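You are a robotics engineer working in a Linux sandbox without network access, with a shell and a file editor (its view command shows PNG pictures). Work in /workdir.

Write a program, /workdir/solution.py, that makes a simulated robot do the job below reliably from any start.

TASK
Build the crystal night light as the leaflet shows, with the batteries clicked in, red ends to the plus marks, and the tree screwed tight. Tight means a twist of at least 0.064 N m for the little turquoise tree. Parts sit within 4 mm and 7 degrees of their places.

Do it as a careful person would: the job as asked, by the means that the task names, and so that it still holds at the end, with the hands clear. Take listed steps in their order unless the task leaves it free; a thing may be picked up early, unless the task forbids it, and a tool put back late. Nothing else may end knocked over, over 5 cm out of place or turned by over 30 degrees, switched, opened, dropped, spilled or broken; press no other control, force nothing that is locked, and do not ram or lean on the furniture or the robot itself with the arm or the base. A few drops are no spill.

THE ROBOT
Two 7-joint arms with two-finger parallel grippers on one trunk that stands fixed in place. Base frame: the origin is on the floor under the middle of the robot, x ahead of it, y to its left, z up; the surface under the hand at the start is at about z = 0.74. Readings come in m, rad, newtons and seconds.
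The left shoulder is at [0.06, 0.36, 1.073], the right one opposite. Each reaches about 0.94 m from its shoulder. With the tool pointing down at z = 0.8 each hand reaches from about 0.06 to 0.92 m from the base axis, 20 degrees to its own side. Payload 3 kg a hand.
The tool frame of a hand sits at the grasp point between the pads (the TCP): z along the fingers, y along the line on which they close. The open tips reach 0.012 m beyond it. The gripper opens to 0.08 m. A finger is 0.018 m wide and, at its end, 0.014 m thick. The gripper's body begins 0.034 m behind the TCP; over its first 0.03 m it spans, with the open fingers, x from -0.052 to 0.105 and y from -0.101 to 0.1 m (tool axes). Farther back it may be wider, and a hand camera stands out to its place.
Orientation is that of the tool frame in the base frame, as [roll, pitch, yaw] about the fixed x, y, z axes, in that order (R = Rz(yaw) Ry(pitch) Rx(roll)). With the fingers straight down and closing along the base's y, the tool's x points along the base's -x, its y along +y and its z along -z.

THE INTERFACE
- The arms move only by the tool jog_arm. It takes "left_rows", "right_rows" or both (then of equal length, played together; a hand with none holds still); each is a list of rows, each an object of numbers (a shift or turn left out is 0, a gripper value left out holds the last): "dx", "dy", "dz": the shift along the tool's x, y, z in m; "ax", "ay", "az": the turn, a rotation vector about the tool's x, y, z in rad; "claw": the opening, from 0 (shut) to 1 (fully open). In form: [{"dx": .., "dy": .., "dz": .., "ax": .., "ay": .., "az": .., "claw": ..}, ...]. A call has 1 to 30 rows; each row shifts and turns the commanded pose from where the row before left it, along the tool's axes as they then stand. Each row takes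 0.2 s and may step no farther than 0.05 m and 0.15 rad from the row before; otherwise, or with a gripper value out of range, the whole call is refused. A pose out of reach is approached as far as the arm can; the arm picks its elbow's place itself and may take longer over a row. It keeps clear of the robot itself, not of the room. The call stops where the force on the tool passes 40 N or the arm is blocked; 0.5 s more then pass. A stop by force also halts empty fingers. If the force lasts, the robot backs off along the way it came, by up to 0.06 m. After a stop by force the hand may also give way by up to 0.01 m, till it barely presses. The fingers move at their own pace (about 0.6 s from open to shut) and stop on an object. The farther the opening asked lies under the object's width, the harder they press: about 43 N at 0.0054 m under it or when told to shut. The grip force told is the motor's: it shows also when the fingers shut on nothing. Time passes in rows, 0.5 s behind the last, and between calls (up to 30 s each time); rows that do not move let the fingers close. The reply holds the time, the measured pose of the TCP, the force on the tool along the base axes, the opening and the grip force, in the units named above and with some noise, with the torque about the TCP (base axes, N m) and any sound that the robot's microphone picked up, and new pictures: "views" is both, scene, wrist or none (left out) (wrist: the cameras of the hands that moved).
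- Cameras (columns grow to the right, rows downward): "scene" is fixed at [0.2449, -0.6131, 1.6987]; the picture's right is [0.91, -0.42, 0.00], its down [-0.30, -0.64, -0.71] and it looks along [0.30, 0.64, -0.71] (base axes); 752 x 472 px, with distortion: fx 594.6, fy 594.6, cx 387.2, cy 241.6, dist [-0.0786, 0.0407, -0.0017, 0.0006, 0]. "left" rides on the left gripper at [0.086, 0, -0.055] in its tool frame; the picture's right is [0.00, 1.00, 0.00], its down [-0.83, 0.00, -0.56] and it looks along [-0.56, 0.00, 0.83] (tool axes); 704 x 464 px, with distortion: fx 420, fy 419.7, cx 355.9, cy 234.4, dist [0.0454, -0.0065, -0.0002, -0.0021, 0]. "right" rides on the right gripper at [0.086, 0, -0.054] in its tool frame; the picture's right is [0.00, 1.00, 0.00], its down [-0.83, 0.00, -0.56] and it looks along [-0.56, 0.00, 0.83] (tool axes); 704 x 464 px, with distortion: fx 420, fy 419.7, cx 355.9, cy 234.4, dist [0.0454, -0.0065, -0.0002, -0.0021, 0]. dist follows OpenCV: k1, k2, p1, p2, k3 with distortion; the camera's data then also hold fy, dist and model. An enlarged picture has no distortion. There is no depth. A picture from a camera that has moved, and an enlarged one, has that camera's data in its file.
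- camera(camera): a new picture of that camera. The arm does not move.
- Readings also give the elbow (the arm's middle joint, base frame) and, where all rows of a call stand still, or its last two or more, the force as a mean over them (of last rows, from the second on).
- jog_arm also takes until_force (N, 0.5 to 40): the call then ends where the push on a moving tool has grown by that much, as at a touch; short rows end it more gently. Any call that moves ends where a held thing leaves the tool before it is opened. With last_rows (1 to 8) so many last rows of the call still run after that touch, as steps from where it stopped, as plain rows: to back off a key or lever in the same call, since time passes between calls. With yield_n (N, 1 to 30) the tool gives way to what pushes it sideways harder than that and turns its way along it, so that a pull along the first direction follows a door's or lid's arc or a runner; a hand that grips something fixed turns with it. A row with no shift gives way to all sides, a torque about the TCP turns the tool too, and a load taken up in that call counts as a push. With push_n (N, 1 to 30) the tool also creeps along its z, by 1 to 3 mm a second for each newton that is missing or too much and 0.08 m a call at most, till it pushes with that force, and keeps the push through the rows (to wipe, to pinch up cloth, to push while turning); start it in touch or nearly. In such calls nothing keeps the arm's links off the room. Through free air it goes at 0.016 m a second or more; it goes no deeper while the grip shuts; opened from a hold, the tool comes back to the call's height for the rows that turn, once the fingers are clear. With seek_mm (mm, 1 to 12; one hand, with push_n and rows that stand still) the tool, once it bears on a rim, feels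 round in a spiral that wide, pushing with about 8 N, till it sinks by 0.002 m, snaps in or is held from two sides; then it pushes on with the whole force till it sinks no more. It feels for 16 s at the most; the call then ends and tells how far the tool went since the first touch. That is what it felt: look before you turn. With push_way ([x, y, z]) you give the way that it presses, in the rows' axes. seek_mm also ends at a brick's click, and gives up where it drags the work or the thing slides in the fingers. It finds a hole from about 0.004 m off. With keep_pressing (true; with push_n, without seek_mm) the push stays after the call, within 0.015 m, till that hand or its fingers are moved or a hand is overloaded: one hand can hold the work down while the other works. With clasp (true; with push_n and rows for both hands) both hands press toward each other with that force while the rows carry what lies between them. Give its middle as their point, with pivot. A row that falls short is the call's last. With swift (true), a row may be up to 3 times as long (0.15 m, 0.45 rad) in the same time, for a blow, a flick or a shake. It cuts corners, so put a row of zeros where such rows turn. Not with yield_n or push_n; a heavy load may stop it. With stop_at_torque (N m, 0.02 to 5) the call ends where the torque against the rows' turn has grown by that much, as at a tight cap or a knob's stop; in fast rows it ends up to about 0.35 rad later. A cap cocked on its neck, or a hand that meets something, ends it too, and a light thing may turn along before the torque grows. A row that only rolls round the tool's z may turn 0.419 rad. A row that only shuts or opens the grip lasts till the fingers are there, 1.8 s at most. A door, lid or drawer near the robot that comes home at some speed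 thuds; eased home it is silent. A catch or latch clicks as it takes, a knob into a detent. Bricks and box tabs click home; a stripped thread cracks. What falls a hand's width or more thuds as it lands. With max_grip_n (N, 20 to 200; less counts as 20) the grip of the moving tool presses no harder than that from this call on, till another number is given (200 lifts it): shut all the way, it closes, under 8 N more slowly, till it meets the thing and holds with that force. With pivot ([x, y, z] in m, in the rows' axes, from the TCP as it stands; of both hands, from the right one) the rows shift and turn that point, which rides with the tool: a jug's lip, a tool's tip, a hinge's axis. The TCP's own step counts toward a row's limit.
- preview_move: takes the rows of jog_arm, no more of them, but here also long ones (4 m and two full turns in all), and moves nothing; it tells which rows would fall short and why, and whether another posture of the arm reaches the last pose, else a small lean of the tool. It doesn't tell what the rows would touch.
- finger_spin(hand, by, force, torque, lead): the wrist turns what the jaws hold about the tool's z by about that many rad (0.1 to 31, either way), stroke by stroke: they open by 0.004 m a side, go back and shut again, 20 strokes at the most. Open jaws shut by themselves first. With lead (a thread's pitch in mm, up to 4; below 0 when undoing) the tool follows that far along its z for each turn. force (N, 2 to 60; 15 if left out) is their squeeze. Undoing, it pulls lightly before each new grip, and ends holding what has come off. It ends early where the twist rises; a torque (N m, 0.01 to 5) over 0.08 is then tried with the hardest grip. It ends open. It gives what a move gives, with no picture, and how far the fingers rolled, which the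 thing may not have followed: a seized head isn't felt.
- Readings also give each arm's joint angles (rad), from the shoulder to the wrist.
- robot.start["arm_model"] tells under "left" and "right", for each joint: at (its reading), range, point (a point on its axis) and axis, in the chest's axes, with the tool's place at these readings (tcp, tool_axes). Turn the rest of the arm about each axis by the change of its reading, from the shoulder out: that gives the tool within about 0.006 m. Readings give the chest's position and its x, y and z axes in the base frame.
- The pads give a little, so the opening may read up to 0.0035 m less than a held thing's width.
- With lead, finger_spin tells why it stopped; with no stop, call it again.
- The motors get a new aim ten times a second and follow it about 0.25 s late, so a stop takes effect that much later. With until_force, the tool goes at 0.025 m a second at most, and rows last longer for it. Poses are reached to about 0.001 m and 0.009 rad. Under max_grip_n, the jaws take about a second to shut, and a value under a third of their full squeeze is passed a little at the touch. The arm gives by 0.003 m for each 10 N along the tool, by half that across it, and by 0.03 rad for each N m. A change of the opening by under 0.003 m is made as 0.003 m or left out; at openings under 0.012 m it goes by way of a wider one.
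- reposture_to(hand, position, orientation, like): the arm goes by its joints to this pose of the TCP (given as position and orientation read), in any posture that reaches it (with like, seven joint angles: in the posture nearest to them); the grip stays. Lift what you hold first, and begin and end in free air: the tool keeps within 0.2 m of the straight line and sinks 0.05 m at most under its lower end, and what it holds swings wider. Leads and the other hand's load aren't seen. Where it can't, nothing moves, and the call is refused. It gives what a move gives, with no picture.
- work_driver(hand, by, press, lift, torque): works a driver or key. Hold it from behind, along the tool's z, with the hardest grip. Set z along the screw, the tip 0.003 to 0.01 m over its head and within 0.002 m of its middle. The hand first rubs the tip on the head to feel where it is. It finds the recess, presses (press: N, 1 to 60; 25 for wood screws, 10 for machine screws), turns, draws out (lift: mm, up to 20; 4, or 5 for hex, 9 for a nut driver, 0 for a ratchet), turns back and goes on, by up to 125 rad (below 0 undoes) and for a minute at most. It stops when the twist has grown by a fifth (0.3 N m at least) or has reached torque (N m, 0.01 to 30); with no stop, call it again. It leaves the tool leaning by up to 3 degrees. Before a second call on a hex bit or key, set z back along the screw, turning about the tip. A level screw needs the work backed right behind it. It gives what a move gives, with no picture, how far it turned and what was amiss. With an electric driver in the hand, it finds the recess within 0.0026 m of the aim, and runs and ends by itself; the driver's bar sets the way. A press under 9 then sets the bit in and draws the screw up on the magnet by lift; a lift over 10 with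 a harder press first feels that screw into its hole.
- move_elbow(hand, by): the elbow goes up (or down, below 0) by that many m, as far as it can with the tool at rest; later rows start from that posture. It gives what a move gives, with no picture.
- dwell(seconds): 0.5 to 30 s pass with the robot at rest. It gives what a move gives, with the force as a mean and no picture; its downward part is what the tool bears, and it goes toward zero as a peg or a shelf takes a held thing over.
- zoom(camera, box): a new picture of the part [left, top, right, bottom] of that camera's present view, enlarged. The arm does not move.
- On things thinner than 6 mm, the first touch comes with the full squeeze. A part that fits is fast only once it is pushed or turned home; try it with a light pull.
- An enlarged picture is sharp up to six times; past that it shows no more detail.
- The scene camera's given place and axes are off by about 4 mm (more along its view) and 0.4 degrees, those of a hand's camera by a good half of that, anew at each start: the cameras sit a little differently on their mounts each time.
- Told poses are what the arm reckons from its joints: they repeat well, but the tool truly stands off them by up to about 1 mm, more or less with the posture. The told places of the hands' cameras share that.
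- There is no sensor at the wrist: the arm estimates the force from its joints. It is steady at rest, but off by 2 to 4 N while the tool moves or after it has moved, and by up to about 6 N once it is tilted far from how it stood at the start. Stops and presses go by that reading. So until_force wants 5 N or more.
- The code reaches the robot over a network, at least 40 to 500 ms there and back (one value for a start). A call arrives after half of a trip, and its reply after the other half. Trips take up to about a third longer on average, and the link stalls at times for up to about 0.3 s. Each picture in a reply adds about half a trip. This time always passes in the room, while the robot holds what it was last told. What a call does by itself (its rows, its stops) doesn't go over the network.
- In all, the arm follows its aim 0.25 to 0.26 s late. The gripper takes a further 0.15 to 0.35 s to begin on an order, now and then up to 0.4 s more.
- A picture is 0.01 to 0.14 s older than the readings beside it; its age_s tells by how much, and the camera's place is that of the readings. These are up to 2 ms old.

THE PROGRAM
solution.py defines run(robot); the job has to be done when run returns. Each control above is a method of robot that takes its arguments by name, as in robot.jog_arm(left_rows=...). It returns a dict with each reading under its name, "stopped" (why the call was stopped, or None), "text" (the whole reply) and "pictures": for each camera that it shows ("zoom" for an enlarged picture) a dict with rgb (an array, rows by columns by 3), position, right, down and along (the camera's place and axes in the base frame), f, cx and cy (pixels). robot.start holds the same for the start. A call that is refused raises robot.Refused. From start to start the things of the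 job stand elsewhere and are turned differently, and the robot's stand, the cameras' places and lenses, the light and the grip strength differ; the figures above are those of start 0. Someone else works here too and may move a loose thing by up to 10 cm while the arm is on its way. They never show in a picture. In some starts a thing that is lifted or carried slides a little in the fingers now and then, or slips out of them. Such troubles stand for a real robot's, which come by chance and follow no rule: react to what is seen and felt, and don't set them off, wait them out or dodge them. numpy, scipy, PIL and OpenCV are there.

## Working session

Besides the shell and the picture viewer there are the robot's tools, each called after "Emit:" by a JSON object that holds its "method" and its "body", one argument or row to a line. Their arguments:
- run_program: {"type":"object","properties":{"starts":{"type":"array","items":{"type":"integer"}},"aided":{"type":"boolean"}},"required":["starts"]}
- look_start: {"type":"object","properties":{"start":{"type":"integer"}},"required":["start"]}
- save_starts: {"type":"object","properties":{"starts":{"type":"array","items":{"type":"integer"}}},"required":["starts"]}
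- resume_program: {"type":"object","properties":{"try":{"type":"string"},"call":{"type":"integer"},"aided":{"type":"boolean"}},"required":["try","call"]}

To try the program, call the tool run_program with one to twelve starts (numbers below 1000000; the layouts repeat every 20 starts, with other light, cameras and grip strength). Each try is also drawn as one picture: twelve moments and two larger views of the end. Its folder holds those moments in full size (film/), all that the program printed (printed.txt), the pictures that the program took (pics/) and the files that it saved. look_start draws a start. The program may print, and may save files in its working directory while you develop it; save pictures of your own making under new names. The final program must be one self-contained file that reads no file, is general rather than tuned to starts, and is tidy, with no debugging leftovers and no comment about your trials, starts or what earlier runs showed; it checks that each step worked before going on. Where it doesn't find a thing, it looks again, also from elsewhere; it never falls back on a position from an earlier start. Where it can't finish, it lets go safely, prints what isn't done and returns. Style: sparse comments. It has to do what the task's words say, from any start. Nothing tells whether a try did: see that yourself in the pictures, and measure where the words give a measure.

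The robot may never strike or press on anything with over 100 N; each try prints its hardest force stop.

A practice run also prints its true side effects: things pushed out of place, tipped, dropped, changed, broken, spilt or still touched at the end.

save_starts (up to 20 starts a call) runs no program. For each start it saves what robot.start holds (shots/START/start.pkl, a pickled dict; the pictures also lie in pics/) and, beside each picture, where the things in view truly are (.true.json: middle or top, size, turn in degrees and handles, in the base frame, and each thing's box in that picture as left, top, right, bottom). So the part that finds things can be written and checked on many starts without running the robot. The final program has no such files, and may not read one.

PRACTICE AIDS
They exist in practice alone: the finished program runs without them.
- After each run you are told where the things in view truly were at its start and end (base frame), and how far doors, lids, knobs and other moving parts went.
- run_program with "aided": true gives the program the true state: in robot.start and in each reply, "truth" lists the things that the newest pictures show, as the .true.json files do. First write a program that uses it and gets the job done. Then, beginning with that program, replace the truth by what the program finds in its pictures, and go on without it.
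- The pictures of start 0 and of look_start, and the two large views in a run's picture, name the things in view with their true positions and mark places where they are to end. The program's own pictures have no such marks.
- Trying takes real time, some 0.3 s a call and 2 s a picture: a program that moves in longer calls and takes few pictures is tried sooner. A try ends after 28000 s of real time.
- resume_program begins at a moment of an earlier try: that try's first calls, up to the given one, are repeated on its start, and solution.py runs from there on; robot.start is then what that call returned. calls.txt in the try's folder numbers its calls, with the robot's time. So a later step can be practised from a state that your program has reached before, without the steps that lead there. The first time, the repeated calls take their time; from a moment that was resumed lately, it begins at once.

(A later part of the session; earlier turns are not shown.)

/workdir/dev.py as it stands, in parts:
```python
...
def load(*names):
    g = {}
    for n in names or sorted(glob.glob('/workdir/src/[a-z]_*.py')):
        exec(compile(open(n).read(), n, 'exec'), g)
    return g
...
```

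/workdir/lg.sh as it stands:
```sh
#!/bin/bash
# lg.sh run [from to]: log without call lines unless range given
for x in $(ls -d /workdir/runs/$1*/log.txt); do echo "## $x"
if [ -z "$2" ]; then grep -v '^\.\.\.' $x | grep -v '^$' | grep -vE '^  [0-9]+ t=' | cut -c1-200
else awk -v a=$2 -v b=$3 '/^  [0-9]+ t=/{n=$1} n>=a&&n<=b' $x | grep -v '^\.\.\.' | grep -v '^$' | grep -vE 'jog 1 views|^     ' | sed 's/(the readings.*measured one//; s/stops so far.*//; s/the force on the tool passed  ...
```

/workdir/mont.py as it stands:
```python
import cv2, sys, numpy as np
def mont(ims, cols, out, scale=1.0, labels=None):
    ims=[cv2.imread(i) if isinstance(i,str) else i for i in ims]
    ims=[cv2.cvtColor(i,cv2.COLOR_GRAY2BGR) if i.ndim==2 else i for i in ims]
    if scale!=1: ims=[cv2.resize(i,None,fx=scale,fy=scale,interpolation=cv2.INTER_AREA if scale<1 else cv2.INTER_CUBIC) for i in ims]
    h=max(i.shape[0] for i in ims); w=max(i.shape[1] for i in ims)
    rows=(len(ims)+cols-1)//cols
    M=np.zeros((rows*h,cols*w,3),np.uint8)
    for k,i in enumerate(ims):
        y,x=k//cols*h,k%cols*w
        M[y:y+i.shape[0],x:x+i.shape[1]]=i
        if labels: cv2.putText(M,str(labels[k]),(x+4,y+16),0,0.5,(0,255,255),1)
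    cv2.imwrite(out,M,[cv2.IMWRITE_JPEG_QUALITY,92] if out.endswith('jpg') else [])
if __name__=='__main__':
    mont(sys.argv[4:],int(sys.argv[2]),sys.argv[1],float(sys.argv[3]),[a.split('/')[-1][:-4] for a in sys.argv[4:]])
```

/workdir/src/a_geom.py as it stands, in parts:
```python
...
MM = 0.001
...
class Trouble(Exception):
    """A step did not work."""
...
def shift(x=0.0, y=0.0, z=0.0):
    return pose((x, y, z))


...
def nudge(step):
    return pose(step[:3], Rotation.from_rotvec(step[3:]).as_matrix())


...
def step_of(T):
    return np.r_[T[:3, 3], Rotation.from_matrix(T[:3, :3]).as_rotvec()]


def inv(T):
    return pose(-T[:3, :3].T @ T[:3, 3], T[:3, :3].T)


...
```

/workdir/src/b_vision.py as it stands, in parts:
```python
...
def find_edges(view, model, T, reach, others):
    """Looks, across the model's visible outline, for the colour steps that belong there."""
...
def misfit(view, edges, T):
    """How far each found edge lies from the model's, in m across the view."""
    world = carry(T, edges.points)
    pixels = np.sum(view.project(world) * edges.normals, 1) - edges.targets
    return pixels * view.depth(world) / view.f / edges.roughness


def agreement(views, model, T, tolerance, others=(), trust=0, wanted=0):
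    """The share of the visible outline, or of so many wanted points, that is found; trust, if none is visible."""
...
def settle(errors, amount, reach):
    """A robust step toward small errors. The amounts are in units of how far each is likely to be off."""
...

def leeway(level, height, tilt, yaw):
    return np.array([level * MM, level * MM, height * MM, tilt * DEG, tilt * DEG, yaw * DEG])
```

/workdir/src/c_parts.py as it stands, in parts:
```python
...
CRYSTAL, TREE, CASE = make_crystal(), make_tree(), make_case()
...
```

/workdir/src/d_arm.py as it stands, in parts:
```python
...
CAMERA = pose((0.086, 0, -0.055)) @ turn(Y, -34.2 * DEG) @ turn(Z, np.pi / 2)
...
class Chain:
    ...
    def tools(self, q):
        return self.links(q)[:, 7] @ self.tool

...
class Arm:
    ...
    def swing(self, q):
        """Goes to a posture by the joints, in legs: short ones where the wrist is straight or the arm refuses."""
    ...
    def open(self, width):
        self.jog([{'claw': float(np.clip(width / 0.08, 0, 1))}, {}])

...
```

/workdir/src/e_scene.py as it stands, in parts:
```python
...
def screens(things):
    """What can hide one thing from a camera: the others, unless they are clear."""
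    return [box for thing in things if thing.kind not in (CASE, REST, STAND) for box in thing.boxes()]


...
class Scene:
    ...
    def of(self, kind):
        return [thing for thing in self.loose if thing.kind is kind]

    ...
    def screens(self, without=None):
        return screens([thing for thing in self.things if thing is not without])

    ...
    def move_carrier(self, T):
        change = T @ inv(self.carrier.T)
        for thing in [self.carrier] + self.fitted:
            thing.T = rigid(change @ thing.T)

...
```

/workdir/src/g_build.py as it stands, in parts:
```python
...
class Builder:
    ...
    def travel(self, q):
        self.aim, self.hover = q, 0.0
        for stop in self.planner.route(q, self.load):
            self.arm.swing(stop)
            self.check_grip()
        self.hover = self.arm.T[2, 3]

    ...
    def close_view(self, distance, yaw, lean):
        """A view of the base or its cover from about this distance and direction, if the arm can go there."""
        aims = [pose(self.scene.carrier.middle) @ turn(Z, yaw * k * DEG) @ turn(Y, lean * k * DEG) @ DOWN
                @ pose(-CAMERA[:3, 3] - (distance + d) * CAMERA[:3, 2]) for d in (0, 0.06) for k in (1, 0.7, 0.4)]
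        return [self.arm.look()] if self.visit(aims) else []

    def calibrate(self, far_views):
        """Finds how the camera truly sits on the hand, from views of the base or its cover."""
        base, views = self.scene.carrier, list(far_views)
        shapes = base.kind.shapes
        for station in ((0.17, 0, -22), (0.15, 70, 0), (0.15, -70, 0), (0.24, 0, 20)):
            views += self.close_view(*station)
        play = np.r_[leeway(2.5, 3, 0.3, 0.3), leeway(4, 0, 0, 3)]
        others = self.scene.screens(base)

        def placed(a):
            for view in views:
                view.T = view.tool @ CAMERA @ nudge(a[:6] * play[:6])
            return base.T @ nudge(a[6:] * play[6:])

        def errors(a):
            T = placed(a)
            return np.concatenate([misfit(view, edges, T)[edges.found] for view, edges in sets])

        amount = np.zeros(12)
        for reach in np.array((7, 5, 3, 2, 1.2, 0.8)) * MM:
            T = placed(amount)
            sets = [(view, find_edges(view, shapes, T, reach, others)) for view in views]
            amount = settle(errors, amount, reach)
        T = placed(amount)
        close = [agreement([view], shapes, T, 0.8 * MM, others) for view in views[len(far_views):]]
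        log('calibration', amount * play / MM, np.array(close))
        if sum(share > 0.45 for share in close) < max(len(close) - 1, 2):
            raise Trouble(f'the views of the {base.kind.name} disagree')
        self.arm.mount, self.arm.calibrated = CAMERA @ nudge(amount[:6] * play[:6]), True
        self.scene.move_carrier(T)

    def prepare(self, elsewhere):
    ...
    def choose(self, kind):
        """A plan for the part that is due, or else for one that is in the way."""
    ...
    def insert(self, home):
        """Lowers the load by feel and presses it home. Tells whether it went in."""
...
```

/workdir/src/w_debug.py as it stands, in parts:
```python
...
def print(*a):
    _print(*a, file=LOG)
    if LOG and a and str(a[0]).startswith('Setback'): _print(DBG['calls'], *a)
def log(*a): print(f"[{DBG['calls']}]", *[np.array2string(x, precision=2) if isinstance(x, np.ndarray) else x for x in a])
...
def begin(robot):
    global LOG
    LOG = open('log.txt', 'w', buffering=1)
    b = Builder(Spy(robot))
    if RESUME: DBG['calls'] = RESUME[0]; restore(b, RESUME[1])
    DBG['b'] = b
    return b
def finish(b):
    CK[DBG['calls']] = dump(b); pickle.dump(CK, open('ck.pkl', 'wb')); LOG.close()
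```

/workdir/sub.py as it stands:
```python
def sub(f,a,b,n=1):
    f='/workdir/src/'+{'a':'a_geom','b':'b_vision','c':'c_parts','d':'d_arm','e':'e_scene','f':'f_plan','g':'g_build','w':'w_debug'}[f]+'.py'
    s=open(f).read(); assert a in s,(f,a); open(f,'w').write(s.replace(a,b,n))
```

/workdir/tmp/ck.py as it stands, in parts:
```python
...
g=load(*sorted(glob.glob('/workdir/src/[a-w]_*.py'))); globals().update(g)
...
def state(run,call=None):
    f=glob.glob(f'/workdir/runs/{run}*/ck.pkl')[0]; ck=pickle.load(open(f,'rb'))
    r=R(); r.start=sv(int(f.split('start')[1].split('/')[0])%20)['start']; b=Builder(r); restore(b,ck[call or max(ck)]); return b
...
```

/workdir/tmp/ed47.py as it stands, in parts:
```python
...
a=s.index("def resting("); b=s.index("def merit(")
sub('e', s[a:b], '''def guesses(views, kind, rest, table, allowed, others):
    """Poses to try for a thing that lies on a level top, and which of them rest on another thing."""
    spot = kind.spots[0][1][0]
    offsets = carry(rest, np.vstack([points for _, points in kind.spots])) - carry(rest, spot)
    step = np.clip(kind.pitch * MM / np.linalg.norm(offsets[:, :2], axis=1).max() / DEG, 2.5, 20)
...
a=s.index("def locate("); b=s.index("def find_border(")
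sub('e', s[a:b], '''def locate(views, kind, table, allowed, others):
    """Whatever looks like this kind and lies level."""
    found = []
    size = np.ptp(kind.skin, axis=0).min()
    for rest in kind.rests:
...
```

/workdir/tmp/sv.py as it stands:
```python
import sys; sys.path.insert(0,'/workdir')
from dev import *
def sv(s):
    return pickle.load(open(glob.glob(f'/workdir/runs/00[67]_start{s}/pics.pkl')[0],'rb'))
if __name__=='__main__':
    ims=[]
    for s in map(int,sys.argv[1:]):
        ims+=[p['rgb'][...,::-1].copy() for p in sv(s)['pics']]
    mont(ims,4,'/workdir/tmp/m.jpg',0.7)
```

View /workdir/tmp/m.png

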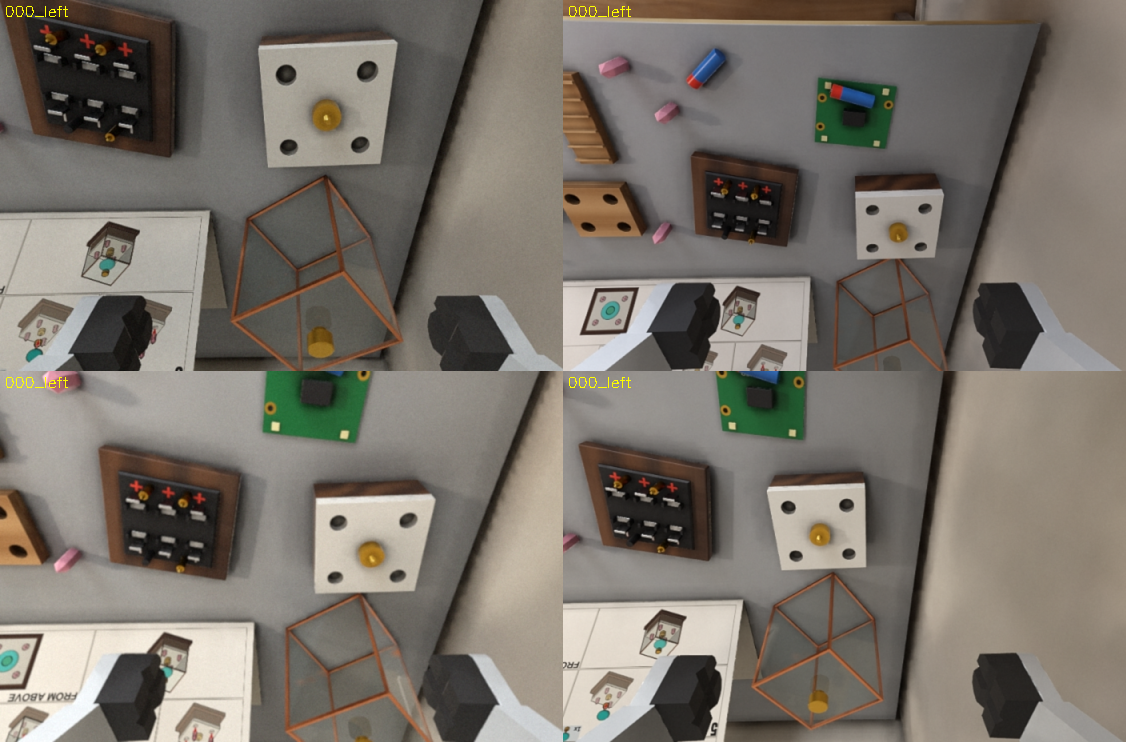

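```bash
cd /workdir && cat sub.py && cat > tmp/ed52.py <<'E'
import sys; sys.path.insert(0,'/workdir')
from sub import sub
sub('g', '''        base, views = self.scene.carrier, list(far_views)
        shapes = base.kind.shapes
        for station in ((0.17, 0, -22), (0.15, 70, 0), (0.15, -70, 0), (0.24, 0, 20)):
            views += self.close_view(*station)
        play = np.r_[leeway(2.5, 3, 0.3, 0.3), leeway(4, 0, 0, 3)]
        others = self.scene.screens(base)

        def placed(a):
            for view in views:
                view.T = view.tool @ CAMERA @ nudge(a[:6] * play[:6])
            return base.T @ nudge(a[6:] * play[6:])

        def errors(a):
            T = placed(a)
            return np.concatenate([misfit(view, edges, T)[edges.found] for view, edges in sets])

        amount = np.zeros(12)
        for reach in np.array((7, 5, 3, 2, 1.2, 0.8)) * MM:
            T = placed(amount)
            sets = [(view, find_edges(view, shapes, T, reach, others)) for view in views]
            amount = settle(errors, amount, reach)
        T = placed(amount)
        close = [agreement([view], shapes, T, 0.8 * MM, others) for view in views[len(far_views):]]
        log('calibration', amount * play / MM, np.array(close))
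        if sum(share > 0.45 for share in close) < max(len(close) - 1, 2):
            raise Trouble(f'the views of the {base.kind.name} disagree')
        self.arm.mount, self.arm.calibrated = CAMERA @ nudge(amount[:6] * play[:6]), True
        self.scene.move_carrier(T)
''', '''        base, others = self.scene.carrier, self.scene.screens(self.scene.carrier)
        close = [view for station in ((0.17, 0, -22), (0.15, 70, 0), (0.15, -70, 0), (0.24, 0, 20))
                 for view in self.close_view(*station)]
        for mount in [CAMERA @ shift(z=depth * MM) for depth in (0, 7, -7, 14, -14)] if close else []:
            mount, T = fit_mount(far_views + close, base.kind.shapes, base.T, mount, others)
            shares = np.array([agreement([view], base.kind.shapes, T, 0.8 * MM, others) for view in close])
            log('calibration', step_of(inv(CAMERA) @ mount) / MM, step_of(inv(base.T) @ T) / MM, shares)
            if (shares > 0.55).sum() >= max(len(close) - 1, 2):
                self.arm.mount, self.arm.calibrated = mount, True
                return self.scene.move_carrier(T)
        raise Trouble(f'the views of the {base.kind.name} disagree')
''')
sub('b', '''def leeway(level''', '''def fit_mount(views, model, T, mount, others):
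    """Fits the camera's place on the hand and the model's on the table together."""
    def placed(a):
        for view in views:
            view.T = view.tool @ mount @ nudge(a[:6] * play)
        return T @ nudge(a[6:] * leeway(5, 0, 0, 3))

    def errors(a):
        moved = placed(a)
        return np.concatenate([misfit(view, edges, moved)[edges.found] for view, edges in sets])

    amount, play = np.zeros(12), leeway(3, 6, 0.3, 0.3)
    for reach in np.array((7, 5, 3, 2, 1.2, 0.8)) * MM:
        start = placed(amount)
        sets = [(view, find_edges(view, model, start, reach, others)) for view in views]
        amount = settle(errors, amount, reach)
    return mount @ nudge(amount[:6] * play), placed(amount)


def leeway(level''')
E
python tmp/ed52.py
cat > tmp/t16.py <<'E'
import sys; sys.path.insert(0,'/workdir/tmp')
from ck import *
import ck
os.chdir('/workdir/tmp/scratch') if os.path.isdir('/workdir/tmp/scratch') else (os.mkdir('/workdir/tmp/scratch'), os.chdir('/workdir/tmp/scratch'))
rng=np.random.default_rng(1)
for run in sys.argv[1:]:
    d=glob.glob(f'/workdir/runs/{run}*/')[0]
    L=open(d+'log.txt').read().split('\n')
    cal=int([l for l in L if 'calibration' in l][0][1:].split(']')[0])
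    looks=[int(l.split()[0]) for l in L if re.match(r'  \d+ t=.*views=wrist',l) and int(l.split()[0])<=cal][2:]
    b=state(run,cal-1); b.arm.mount=CAMERA
    views=[view(run,c,b,k<len(looks)-4) for k,c in enumerate(looks)]
    base=b.scene.carrier; others=b.scene.screens(base)
    print(run,looks)
    for depth in (0,7,-7,14,-14):
        t=time.time()
        m,T=fit_mount(views,base.kind.shapes,base.T,CAMERA@shift(z=depth*MM),others)
        print('  ',depth,np.round(step_of(inv(CAMERA)@m)/MM,1),np.round(T[:3,3]/MM,1),np.round([ck.g['_agreement']([v],base.kind.shapes,T,0.8*MM,others) for v in views[-4:]],2).tolist(),round(time.time()-t,1))
E
python tmp/t16.py 041_start70 041_start71 041_start60 041_start61 041_start63
```

```text
def sub(f,a,b,n=1):
    f='/workdir/src/'+{'a':'a_geom','b':'b_vision','c':'c_parts','d':'d_arm','e':'e_scene','f':'f_plan','g':'g_build','w':'w_debug'}[f]+'.py'
    s=open(f).read(); assert a in s,(f,a); open(f,'w').write(s.replace(a,b,n))
041_start70 [8, 10, 12, 14, 17, 20, 24, 27]
   0 [-1.3 -1.5  8.8 -1.7 -2.8 -0.3] [543.2 195.8 740. ] [0.82, 0.94, 0.83, 0.87] 0.3
   7 [-1.3 -1.5  8.9 -1.7 -2.8 -0.3] [543.2 195.8 740. ] [0.82, 0.94, 0.83, 0.86] 0.3
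   -7 [-1.  -1.5  1.1 -0.6 -1.6 -0.7] [541.7 198.8 740. ] [0.48, 0.22, 0.35, 0.27] 0.3
   14 [-1.3 -1.4  8.9 -1.7 -2.7 -0.2] [543.2 195.8 740. ] [0.82, 0.94, 0.83, 0.88] 0.3
   -14 [-0.9 -1.2 -8.4 -1.2 -0.1  0.9] [539.8 202.1 740. ] [0.2, 0.11, 0.27, 0.19] 0.3
041_start71 [9, 11, 13, 15, 18, 29, 33, 36]
   0 [-1.7  0.  -6.4 -0.2  1.9 -2.2] [472.9 173.  740. ] [0.77, 0.92, 0.82, 0.9] 0.3
   7 [-1.7  0.  -6.4 -0.3  1.9 -2.3] [472.9 173.  740. ] [0.77, 0.91, 0.82, 0.9] 0.3
   -7 [-1.7  0.  -6.5 -0.2  1.9 -2.2] [472.9 173.  740. ] [0.77, 0.91, 0.82, 0.9] 0.3
   14 [-0.9  0.5  5.4 -0.7  1.5 -1.1] [476.  170.8 740. ] [0.23, 0.19, 0.11, 0.3] 0.3
   -14 [-1.7  0.  -6.5 -0.2  1.8 -2.1] [472.9 173.  740. ] [0.77, 0.91, 0.82, 0.91] 0.3
041_start60 [8, 11, 13, 15, 18, 27, 31, 34]
   0 [-1.7 -2.9  2.3  0.2 -0.1  0.7] [592.6 221.  740. ] [0.64, 0.92, 0.86, 0.87] 0.3
   7 [-1.7 -2.9  2.3  0.2 -0.1  0.7] [592.6 221.  740. ] [0.64, 0.92, 0.86, 0.87] 0.3
   -7 [-1.7 -2.9  2.3  0.2 -0.2  0.7] [592.6 221.  740. ] [0.65, 0.92, 0.85, 0.86] 0.3
   14 [-1.7 -2.9  2.4  0.1 -0.   0.8] [592.6 221.  740. ] [0.64, 0.93, 0.85, 0.87] 0.3
   -14 [-1.7 -2.9  2.2  0.3 -0.2  0.8] [592.6 221.  740. ] [0.66, 0.91, 0.85, 0.86] 0.3
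041_start61 [8, 10, 12, 14, 21, 33, 37, 40]
   0 [-0.1 -1.9 -2.9 -1.   4.5  1.3] [426.4 198.5 740. ] [0.77, 0.93, 0.79, 0.91] 0.3
   7 [-0.1 -1.9 -2.8 -1.1  4.5  1.2] [426.4 198.6 740. ] [0.77, 0.94, 0.79, 0.91] 0.3
   -7 [-0.1 -1.9 -2.9 -1.   4.6  1.3] [426.4 198.5 740. ] [0.77, 0.94, 0.8, 0.91] 0.3
   14 [-0.1 -1.9 -2.8 -1.1  4.3  1. ] [426.4 198.6 740. ] [0.77, 0.94, 0.79, 0.91] 0.3
   -14 [-0.1 -1.9 -3.  -1.   4.6  1.4] [426.4 198.5 740. ] [0.77, 0.93, 0.8, 0.9] 0.3
041_start63 [8, 10, 12, 14, 21, 30, 34, 38]
   0 [ 0.4 -3.1  0.8  0.3  0.   0.3] [379.3 166.7 740. ] [0.81, 0.94, 0.86, 0.85] 0.3
   7 [ 0.4 -3.1  0.9  0.2  0.   0.4] [379.3 166.7 740. ] [0.81, 0.94, 0.86, 0.85] 0.3
   -7 [ 0.4 -3.1  0.8  0.3 -0.   0.3] [379.3 166.7 740. ] [0.81, 0.94, 0.86, 0.85] 0.3
   14 [ 0.4 -3.1  0.9  0.2  0.2  0.3] [379.3 166.7 740. ] [0.81, 0.94, 0.85, 0.86] 0.3
   -14 [ 0.4 -3.1  0.8  0.3 -0.   0.3] [379.2 166.7 740. ] [0.82, 0.94, 0.87, 0.84] 0.3
```

```bash
cd /workdir && python - <<'E'
from sub import sub
sub('g','(shares > 0.55).sum()','(shares > 0.5).sum()')
sub('g','''        self.helper.arm.swing(self.helper.arm.parked)
''','''        self.helper.arm.swing(self.helper.arm.parked)
        self.arm.mount = CAMERA @ shift(z=(0, 7, -7)[elsewhere % 3] * MM)
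''')
E
W=190 ./lg.sh 041_start72 352 400 | cut -c1-190; cd runs/041_start72/pics; python ../../../mont.py /workdir/tmp/m.png 3 0.7 425_left.png 429_left.png 431_left.png 434_left.png 437_left.png 440_left.png
```

```text
## /workdir/runs/041_start72/log.txt
  352 t=598.0 rep L0  p=[582.  172.8 999.5] F=[ 0.   0.7 -1.2] w=23.3 g=0  q=0.35,0.23,-0.03,1.92,0.07,1.24,0.20 way=0.72  
  353 t=599.9 rep L0  p=[ 612.7  195.4 1150.6] F=[-0.7  0.9  0.1] w=23.3 g=0  q=0.24,0.41,0.01,1.26,0.12,1.94,0.26 way=0.71  
  354 t=600.7 jog L1 views=wrist p=[ 612.5  195.1 1150.8] F=[-0.6  0.7  0.3] w=23.3 g=0    
[354] glance False
  355 t=603.1 rep L0  p=[532.5 208.5 962. ] F=[0.2 0.3 0.2] w=23.3 g=0  q=0.24,0.27,0.02,1.96,0.13,1.42,0.21 way=0.70  
  356 t=603.9 jog L1 views=wrist p=[532.1 208.9 961.8] F=[-0.3  0.8 -0.1] w=23.3 g=0    
[356] carrier 0.95 [ 0.06 -0.45  0.    0.    0.    0.07]
[356] upright [0.71 0.71 0.71 0.23 0.   0.29 0.1 ] [ 0.02 -0.07 -0.03  1.05  0.59  0.19]
[356] upright [0.75 0.05 0.26 0.36 0.11 0.33 0.24] [ 0.02 -0.18 -0.01 -0.08  1.55 -1.6 ]
[356] upright [0.74 0.12 0.1  0.26 0.36 0.1  0.76] [ 0.24  0.24  0.07  1.71 -0.89  1.53]
[356] upright [0.68 0.14 0.2  0.05 0.04 0.36 0.24] [-0.03  0.09  0.02  1.87 -0.42 -0.74]
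[356] == take tree 4.5 [669.96  87.77 760.93] lean 32 0.05 0.066
  357 t=607.2 rep L0  p=[599.8  99.1 895.2] F=[-0.8  1.4 -0.6] w=23.3 g=0  q=0.41,0.43,-0.09,1.98,0.76,0.92,0.74 way=0.63  
  358 t=608.9 rep L0  p=[650.1 121.6 826. ] F=[ 2.1  2.1 -0.5] w=23.3 g=0  q=0.61,0.58,-0.23,2.00,1.41,0.43,1.28 way=0.65  
  359 t=610.5 jog L2  p=[650.  121.4 825.9] F=[2.4 2.5 0. ] w=66.2 g=0    
  360 t=611.4 jog L1 views=wrist p=[650.  121.4 825.9] F=[2.3 2.4 0.1] w=66.2 g=0    
[360] inspect tree False [0.65] [-0.51 -1.09  0.   -0.   -0.   -0.61]
  361 t=613.3 jog L6  p=[654.6 112.7 794.2] F=[2.1 0.3 0.7] w=66.2 g=0    
  362 t=614.1 jog L1 views=wrist p=[654.6 112.6 794.5] F=[2.  0.3 0.5] w=66.2 g=0    
[362] inspect tree False [0.63] [ 0.16  0.07  0.   -0.   -0.   -0.21]
  363 t=615.7 jog L4 until=9 p=[656.8 110.7 783.1] F=[1.1 1.6 0.3] w=66.2 g=0    
  364 t=617.7 jog L7 until=9 p=[657.9 106.3 769.4] F=[ 2.9  0.9 -0.2] w=66.2 g=0    
  365 t=619.5 jog L3 max_g=28 p=[657.9 106.3 769.5] F=[ 2.6  1.1 -0.2] w=51.4 g=27    
  366 t=621.0 jog L4  p=[657.4 106.1 784.2] F=[ 1.7  1.3 -2.5] w=51.4 g=27    
  367 t=622.0 jog L2  p=[657.5 106.6 809.1] F=[ 1.5  0.8 -2.2] w=51.4 g=26    
  368 t=622.8 jog L1 views=wrist p=[657.7 106.8 809.2] F=[ 1.3  0.7 -1.9] w=51.4 g=26    
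[368] load tree 0.82 [ 1.49 -0.16 -0.49  0.15 -2.84 -1.17] 
  369 t=626.2 rep L0  p=[623.4  53.6 840. ] F=[ 0.7  2.1 -3.9] w=51.4 g=26  q=0.65,0.55,-0.16,2.00,1.36,0.44,0.47 way=0.81  
  370 t=628.1 rep L0  p=[582.1   6.1 869.8] F=[ 2.4  2.8 -1.4] w=51.4 g=26  q=0.73,0.46,-0.15,2.06,1.36,0.48,-0.35 way=0.82  
  371 t=630.1 rep L0  p=[538.2 -37.7 855.9] F=[ 1.2  1.9 -1.4] w=51.4 g=26  q=0.81,0.48,-0.15,2.08,1.47,0.52,-1.28 way=0.94  
  372 t=632.2 rep L0  p=[490.9 -77.6 843.4] F=[ 1.8  1.5 -0.9] w=51.4 g=27  q=0.83,0.49,-0.08,2.09,1.55,0.53,-2.21 way=0.93  
  373 t=633.0 jog L1 views=wrist p=[491.  -77.6 843.5] F=[ 1.9  1.7 -1. ] w=51.4 g=26    
[373] load tree 0.78 [ 1.48 -0.31 -0.03  0.11 -3.33 -0.9 ] 
  374 t=634.5 jog L3 until=12 p=[492.  -77.6 829.4] F=[ 1.6  0.6 -1.5] w=51.4 g=26    
  375 t=640.8 jog L28 until=6 p=[491.5 -77.5 798.6] F=[2.  0.7 0.2] w=51.4 g=26   row 28: touch 
  376 t=642.0 jog L2  p=[491.5 -77.5 798.6] F=[2.  0.5 0.6] w=63.4 g=0    
  377 t=643.6 jog L5  p=[490.9 -70.2 817.6] F=[ 0.   1.3 -2. ] w=63.4 g=0    
  378 t=644.8 jog L3  p=[492.  -56.4 854.9] F=[ 1.6  1.7 -0.9] w=63.4 g=0    
  379 t=645.6 jog L1 views=wrist p=[492.  -57.  855.1] F=[ 1.4  1.9 -0.9] w=63.4 g=0    
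[379] inspect tree False [0.64] [ 0.29  1.56  0.    0.    0.   90.  ]
  380 t=647.8 rep L0  p=[551.  -81.6 969.9] F=[-0.3  1.6 -0.7] w=63.4 g=0  q=0.58,0.43,-0.02,1.84,1.03,1.00,-1.37 way=0.83  
  381 t=649.7 rep L0  p=[ 590.1   14.2 1059. ] F=[-0.5  0.2  0.1] w=63.4 g=0  q=0.41,0.42,-0.00,1.55,0.58,1.48,-0.56 way=0.82  
  382 t=651.6 rep L0  p=[ 613.1  195.2 1151.6] F=[-0.1  0.6 -0.9] w=63.4 g=0  q=0.24,0.41,0.01,1.25,0.12,1.95,0.27 way=0.82  
  383 t=652.4 jog L1 views=wrist p=[ 613.   195.1 1150.9] F=[ 0.1  1.4 -0.8] w=63.4 g=0    
[383] glance False
  384 t=654.8 rep L0  p=[532.4 209.2 962.1] F=[-0.3  0.3  1.7] w=63.4 g=0  q=0.24,0.27,0.02,1.96,0.13,1.42,0.21 way=0.71  
  385 t=655.6 jog L1 views=wrist p=[532.6 209.1 962.2] F=[-0.3  0.4  1.7] w=63.4 g=0    
[385] carrier 0.96 [ 0.4   0.18  0.    0.    0.   -0.13]
[385] upright [0.71 0.71 0.18 0.23 0.   0.18 0.32] [-0.04 -0.12 -0.01  1.08  0.68  0.04]
[385] upright [0.75 0.05 0.22 0.36 0.16 0.14 0.05] [ 0.06 -0.08 -0.    0.13  1.26 -0.91]
[385] upright [0.74 0.   0.1  0.22 0.36 0.05 0.76] [ 0.27  0.24  0.07  1.66 -0.96  1.  ]
[385] upright [0.74 0.14 0.19 0.05 0.05 0.29 0.24] [-0.03  0.01  0.01  1.73 -0.62 -0.29]
[385] == take tree 0.9 [491.29 -77.44 774.  ] lean 0 0.05 0.066
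  386 t=658.4 rep L0  p=[491.5 -77.6 858.4] F=[ 1.6  2.4 -1.2] w=63.4 g=0  q=0.80,0.49,-0.01,1.97,0.00,0.68,0.27 way=0.74  
  387 t=659.9 jog L2  p=[491.4 -77.7 858.6] F=[ 1.9  2.1 -0.6] w=66.5 g=0    heard: thud
  388 t=660.7 jog L1 views=wrist p=[491.4 -77.7 858.6] F=[ 1.8  2.4 -0.9] w=66.5 g=0    
[388] inspect tree False [0.] [0. 0. 0. 0. 0. 0.]
Setback: the tree is not where it was
  389 t=662.5 rep L0  p=[553.5 -80.8 984.3] F=[ 1.   1.5 -0.7] w=66.5 g=0  q=0.72,0.52,-0.03,1.53,0.12,1.25,0.44 way=0.57  
  390 t=664.1 rep L0  p=[ 562.3  -45.1 1135.8] F=[0.5 1.2 0.1] w=66.5 g=0  q=0.59,0.55,0.02,1.10,0.21,1.81,0.63 way=0.56  
  391 t=664.9 jog L1 views=wrist p=[ 562.1  -45.3 1136.3] F=[0.3 0.1 0.1] w=66.5 g=0    
  392 t=666.0 rep L0  p=[ 638.3   15.1 1150.2] F=[ 0.5  0.2 -1. ] w=66.5 g=0  q=0.53,0.53,-0.04,1.09,0.11,1.68,0.50 way=0.14  
  393 t=666.8 jog L1 views=wrist p=[ 638.2   14.8 1150.3] F=[ 1.2 -0.2 -0.6] w=66.5 g=0    
  394 t=668.5 rep L0  p=[ 740.8  336.4 1142.3] F=[-0.5 -0.6 -1.1] w=66.5 g=0  q=0.04,0.82,-0.02,0.61,0.02,2.00,0.03 way=0.50  
  395 t=669.3 jog L1 views=wrist p=[ 740.2  334.9 1143.4] F=[0.9 1.1 1.6] w=66.5 g=0    
  396 t=671.1 rep L0  p=[ 673.3  311.5 1156.6] F=[ 1.1 -0.5  0. ] w=66.5 g=0  q=0.07,0.45,-0.01,1.18,0.03,1.84,0.07 way=0.58  
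  397 t=672.9 rep L0  p=[ 561.6  295.3 1136.4] F=[ 0.7 -0.4  1.1] w=66.5 g=0  q=0.10,0.09,0.01,1.75,0.04,1.70,0.11 way=0.56  
  398 t=673.7 jog L1 views=wrist p=[ 561.9  295.4 1136.4] F=[ 0.8 -0.7  1.3] w=66.5 g=0    
[398] fallen tree
  399 t=679.6 rep L0  p=[ 613.   194.8 1150.9] F=[0.4 0.4 0.4] w=66.5 g=0  q=0.23,0.41,0.01,1.26,0.12,1.95,0.27 way=0.49  
  400 t=680.4 jog L1 views=wrist p=[ 612.7  194.8 1151.2] F=[1.  0.3 0.1] w=66.5 g=0    
[400] glance False
```

View /workdir/tmp/m.png

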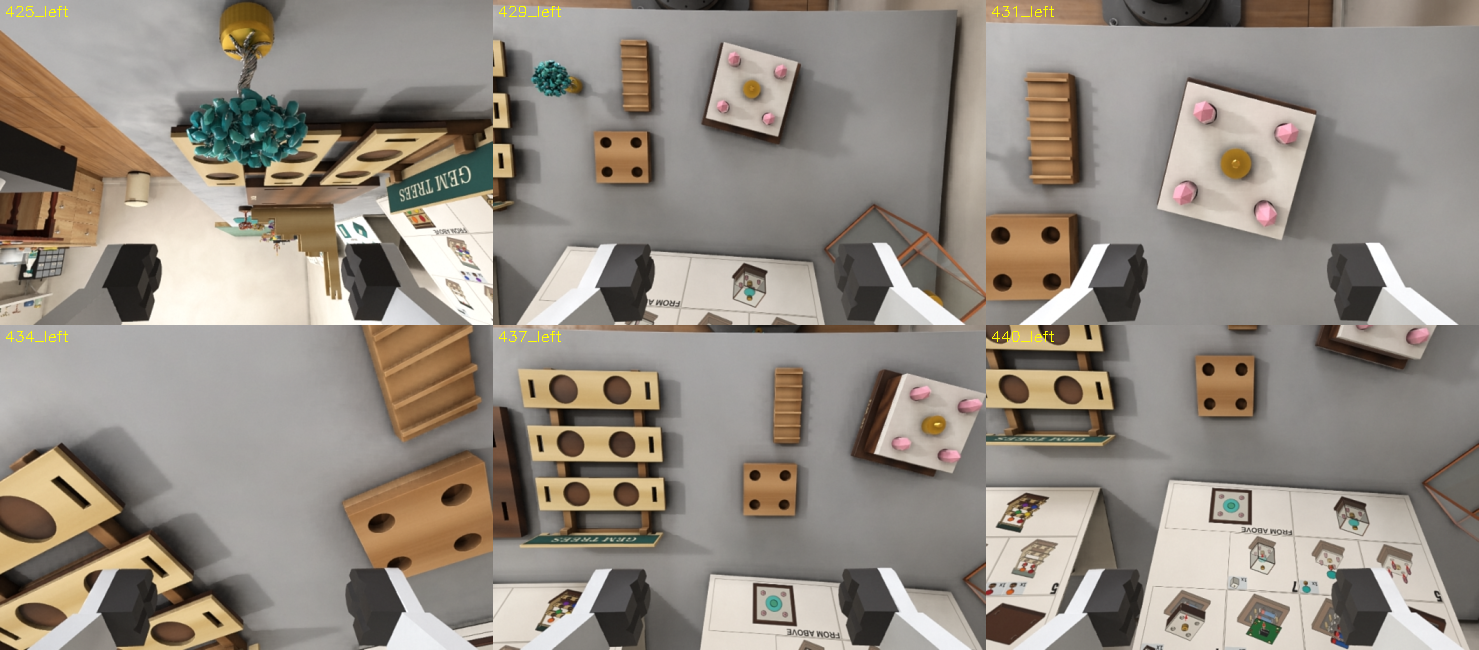

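```bash
cd /workdir/runs/041_start72 && ls . film | grep -v ov_ | head -40; grep -n "thud" calls.txt | head; sed -n 428,436p calls.txt | cut -c1-300; python - <<'E'
import pickle
ck=pickle.load(open('ck.pkl','rb')); print(ck[385]['front'], ck[385]['left'])
E
```

```text
.:
calls.txt
ck.pkl
film
film.png
log.txt
pics
printed.txt
solution.py

film:
00_0s.png
01_42s.png
02_78s.png
03_117s.png
04_170s.png
05_239s.png
06_300s.png
07_413s.png
08_568s.png
09_739s.png
10_820s.png
11_933s.png
428 730.8 s reposture_to
429 731.6 s jog_arm
430 733.5 s reposture_to
431 735.3 s reposture_to
432 736.1 s jog_arm
433 737.8 s reposture_to
434 738.6 s jog_arm
435 740.0 s reposture_to
436 740.8 s jog_arm
0.373 0.535
```

View /workdir/runs/041_start72/film.png

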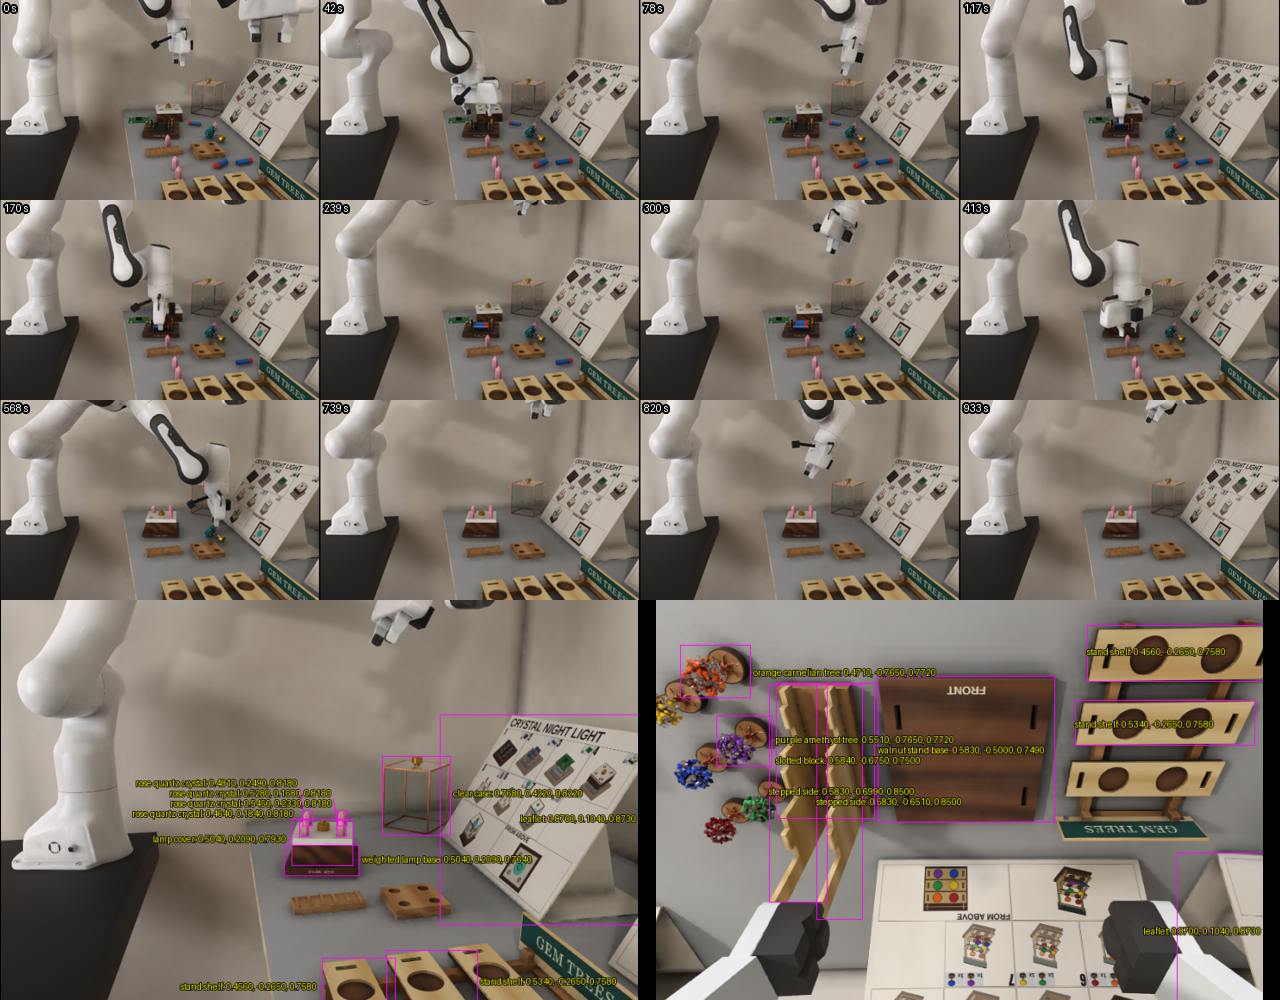

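```bash
cd /workdir && grep -n "655.6\|658.4\|659.9" runs/041_start72/calls.txt; cat mk.py tmp/x_all.py tmp/x_re.py tmp/x_tip.py; cat > tmp/x_w.py <<'E'
def run(robot):
    b = begin(robot)
    q = np.array([0.80,0.49,-0.01,1.97,0.00,0.68,0.27])
    T = b.arm.chain.tools(q[None])[0]
    def snap(n):
        r = robot.zoom(camera='scene', box=[150, 120, 600, 400])
        cv2.imwrite(f'w{n}.jpg', r['pictures']['zoom']['rgb'][..., ::-1])
    try:
        thing = b.scene.of(TREE)[0]
        plan = b.choose(TREE)
        q0 = b.arm.q
        snap(0)
        b.travel(plan.posture)
        for k in range(1, 4):
            snap(k)
        b.arm.open(0.066)
        snap(4)
    finally:
        finish(b)
E
python mk.py tmp/x_w.py 041_start72 385
```

```text
385:385 655.6 s jog_arm
386:386 658.4 s reposture_to
387:387 659.9 s jog_arm
"""mk.py tail.py [run call]: builds solution.py (dev), optionally with the state before the call after `call` of that run."""
import sys, glob, pickle
s = ''.join(open(f).read() for f in sorted(glob.glob('/workdir/src/[a-w]_*.py')))
if len(sys.argv) > 2:
    d = glob.glob(f'/workdir/runs/{sys.argv[2]}*/ck.pkl'); assert len(d) == 1, d
    s = s.replace('RESUME = None', 'RESUME = ' + repr((int(sys.argv[3]), pickle.load(open(d[0], 'rb'))[int(sys.argv[3])])))
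s += open(sys.argv[1]).read()
compile(s, 'solution.py', 'exec'); open('/workdir/solution.py', 'w').write(s)

def run(robot):
    b = begin(robot)
    try:
        b.build()
        b.wind_up()
        log('END due', b.due() and b.due().name); report(b, [k.name for k in STEPS] + ['base'])
    except Exception:
        print(traceback.format_exc()); _print(traceback.format_exc()[-500:])
    finish(b)

def run(robot):
    b = begin(robot)
    try:
        b.load = None
        b.survey(); report(b)
        b.build()
        b.wind_up()
        log('END due', b.due() and b.due().name); report(b, [k.name for k in STEPS] + ['base'])
    except Exception:
        print(traceback.format_exc()); _print(traceback.format_exc()[-500:])
    finish(b)

def run(robot):
    b = begin(robot)
    take = b.take
    todo = [1]
    def take_and_tip(plan):
        take(plan)
        if b.load.kind is not CASE or not todo: return
        todo.pop()
        rng = np.random.default_rng(SEED)
        spots = b.main.free_spots(b.carried(), 0.09)
        tools = []
        for s in spots:
            for yaw in rng.uniform(0, 6.28, 12):
                G = pose(s) @ turn(Z, yaw) @ turn(Y, 50 * DEG) @ shift(z=-0.07)
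                G = raised(G, b.scene.table + 0.025 - carry(G, CASE.skin)[:, 2].min())
                tools.append(G @ inv(b.load.T))
        assert b.visit(tools)
        b.arm.open(0.08); b.load = None
        b.arm.jog([{}] * 3, views='scene')
        log('== TRUTH', *[f"{np.round(np.array(x['centre']) / MM)} L{x['tilt']}" for x in DBG['truth'] if x['name'] == NAMES['case']])
        raise Trouble('tipped the case')
    b.take = take_and_tip
    try:
        b.build()
        b.wind_up()
        log('END due', b.due() and b.due().name); report(b, [k.name for k in STEPS] + ['base'])
    except Exception:
        print(traceback.format_exc()); _print(traceback.format_exc()[-500:])
    finish(b)
SEED = 1
```

Emit:
{"method": "resume_program", "body": {
  "try": "041_start72",
  "call": 385
}}

```text
start 72: the program ran to its end; ended at 661 s after 7 calls; force stops 0; side effects: none; picture: runs/043_start72/film.png
truly, at the start (base frame, m): weighted lamp base middle [0.503, 0.209, 0.764], turned -14.0 degrees; green lamp board middle [0.434, 0.375, 0.746], turned 174.0 degrees; lamp cover middle [0.565, 0.373, 0.775], turned -97.0 degrees; rose quartz crystal middle [0.486, -0.075, 0.759], turned -115.0 degrees; rose quartz crystal middle [0.704, 0.175, 0.759], turned 77.0 degrees; rose quartz crystal middle [0.499, 0.082, 0.759], turned -88.0 degrees; rose quartz crystal middle [0.481, -0.132, 0.759], turned 62.0 degrees; clear case middle [0.768, 0.422, 0.822], turned 44.0 degrees; blue battery middle [0.613, -0.09, 0.747], turned -153.0 degrees; blue battery middle [0.684, -0.091, 0.747], turned 7.0 degrees; blue battery middle [0.65, 0.258, 0.747], turned 143.0 degrees; little turquoise tree middle [0.669, 0.088, 0.761], turned -125.0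 degrees; green sign middle [0.681, -0.265, 0.779], turned -90.0 degrees; stand shelf middle [0.612, -0.265, 0.758], turned -90.0 degrees; stand shelf middle [0.534, -0.265, 0.758], turned -90.0 degrees; shelf rest middle [0.561, -0.265, 0.754], turned -90.0 degrees
truly, at the end (base frame, m): weighted lamp base middle [0.504, 0.209, 0.764], turned -14.0 degrees; lamp cover middle [0.504, 0.209, 0.793], turned -104.0 degrees; rose quartz crystal middle [0.545, 0.233, 0.818], turned -104.0 degrees; rose quartz crystal middle [0.464, 0.184, 0.818], turned 76.0 degrees; rose quartz crystal middle [0.528, 0.168, 0.818], turned -104.0 degrees; rose quartz crystal middle [0.481, 0.249, 0.818], turned 76.0 degrees; clear case middle [0.768, 0.422, 0.822], turned 44.0 degrees; battery rest middle [0.476, 0.025, 0.748], turned -90.0 degrees; crystal block middle [0.606, 0.0, 0.748], turned -90.0 degrees; stand shelf middle [0.456, -0.265, 0.758], turned -90.0 degrees; stand shelf middle [0.534, -0.265, 0.758], turned -90.0 degrees; shelf rest middle [0.561, -0.265, 0.754], turned -90.0 degrees; stand shelf middle [0.612, -0.265, 0.758], turned -90.0 degrees; green sign middle [0.681, -0.272, 0.779], turned -90.0 degrees; stepped side middle [0.583, -0.651, 0.85], turned -90.0 degrees; walnut stand base middle [0.583, -0.5, 0.749], turned -90.0 degrees
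```

```bash
cd /workdir/runs/043_start72 && cat log.txt | cut -c1-200; python ../../mont.py /workdir/tmp/m.png 3 0.6 w0.jpg w1.jpg w2.jpg w3.jpg w4.jpg; ls film
```

```text
  386 t=658.1 rep L0  p=[491.6 -77.3 857.8] F=[ 1.8  1.2 -0.2] w=63.4 g=0  q=0.80,0.49,-0.01,1.97,0.01,0.68,0.27 way=0.73  
  387 t=660.3 jog L2  p=[491.6 -77.6 858.3] F=[1.8 0.7 0.2] w=66.5 g=0    heard: thud
00_0s.png
01_31s.png
02_66s.png
03_97s.png
04_124s.png
05_161s.png
06_215s.png
07_268s.png
08_334s.png
09_413s.png
10_539s.png
11_661s.png
```

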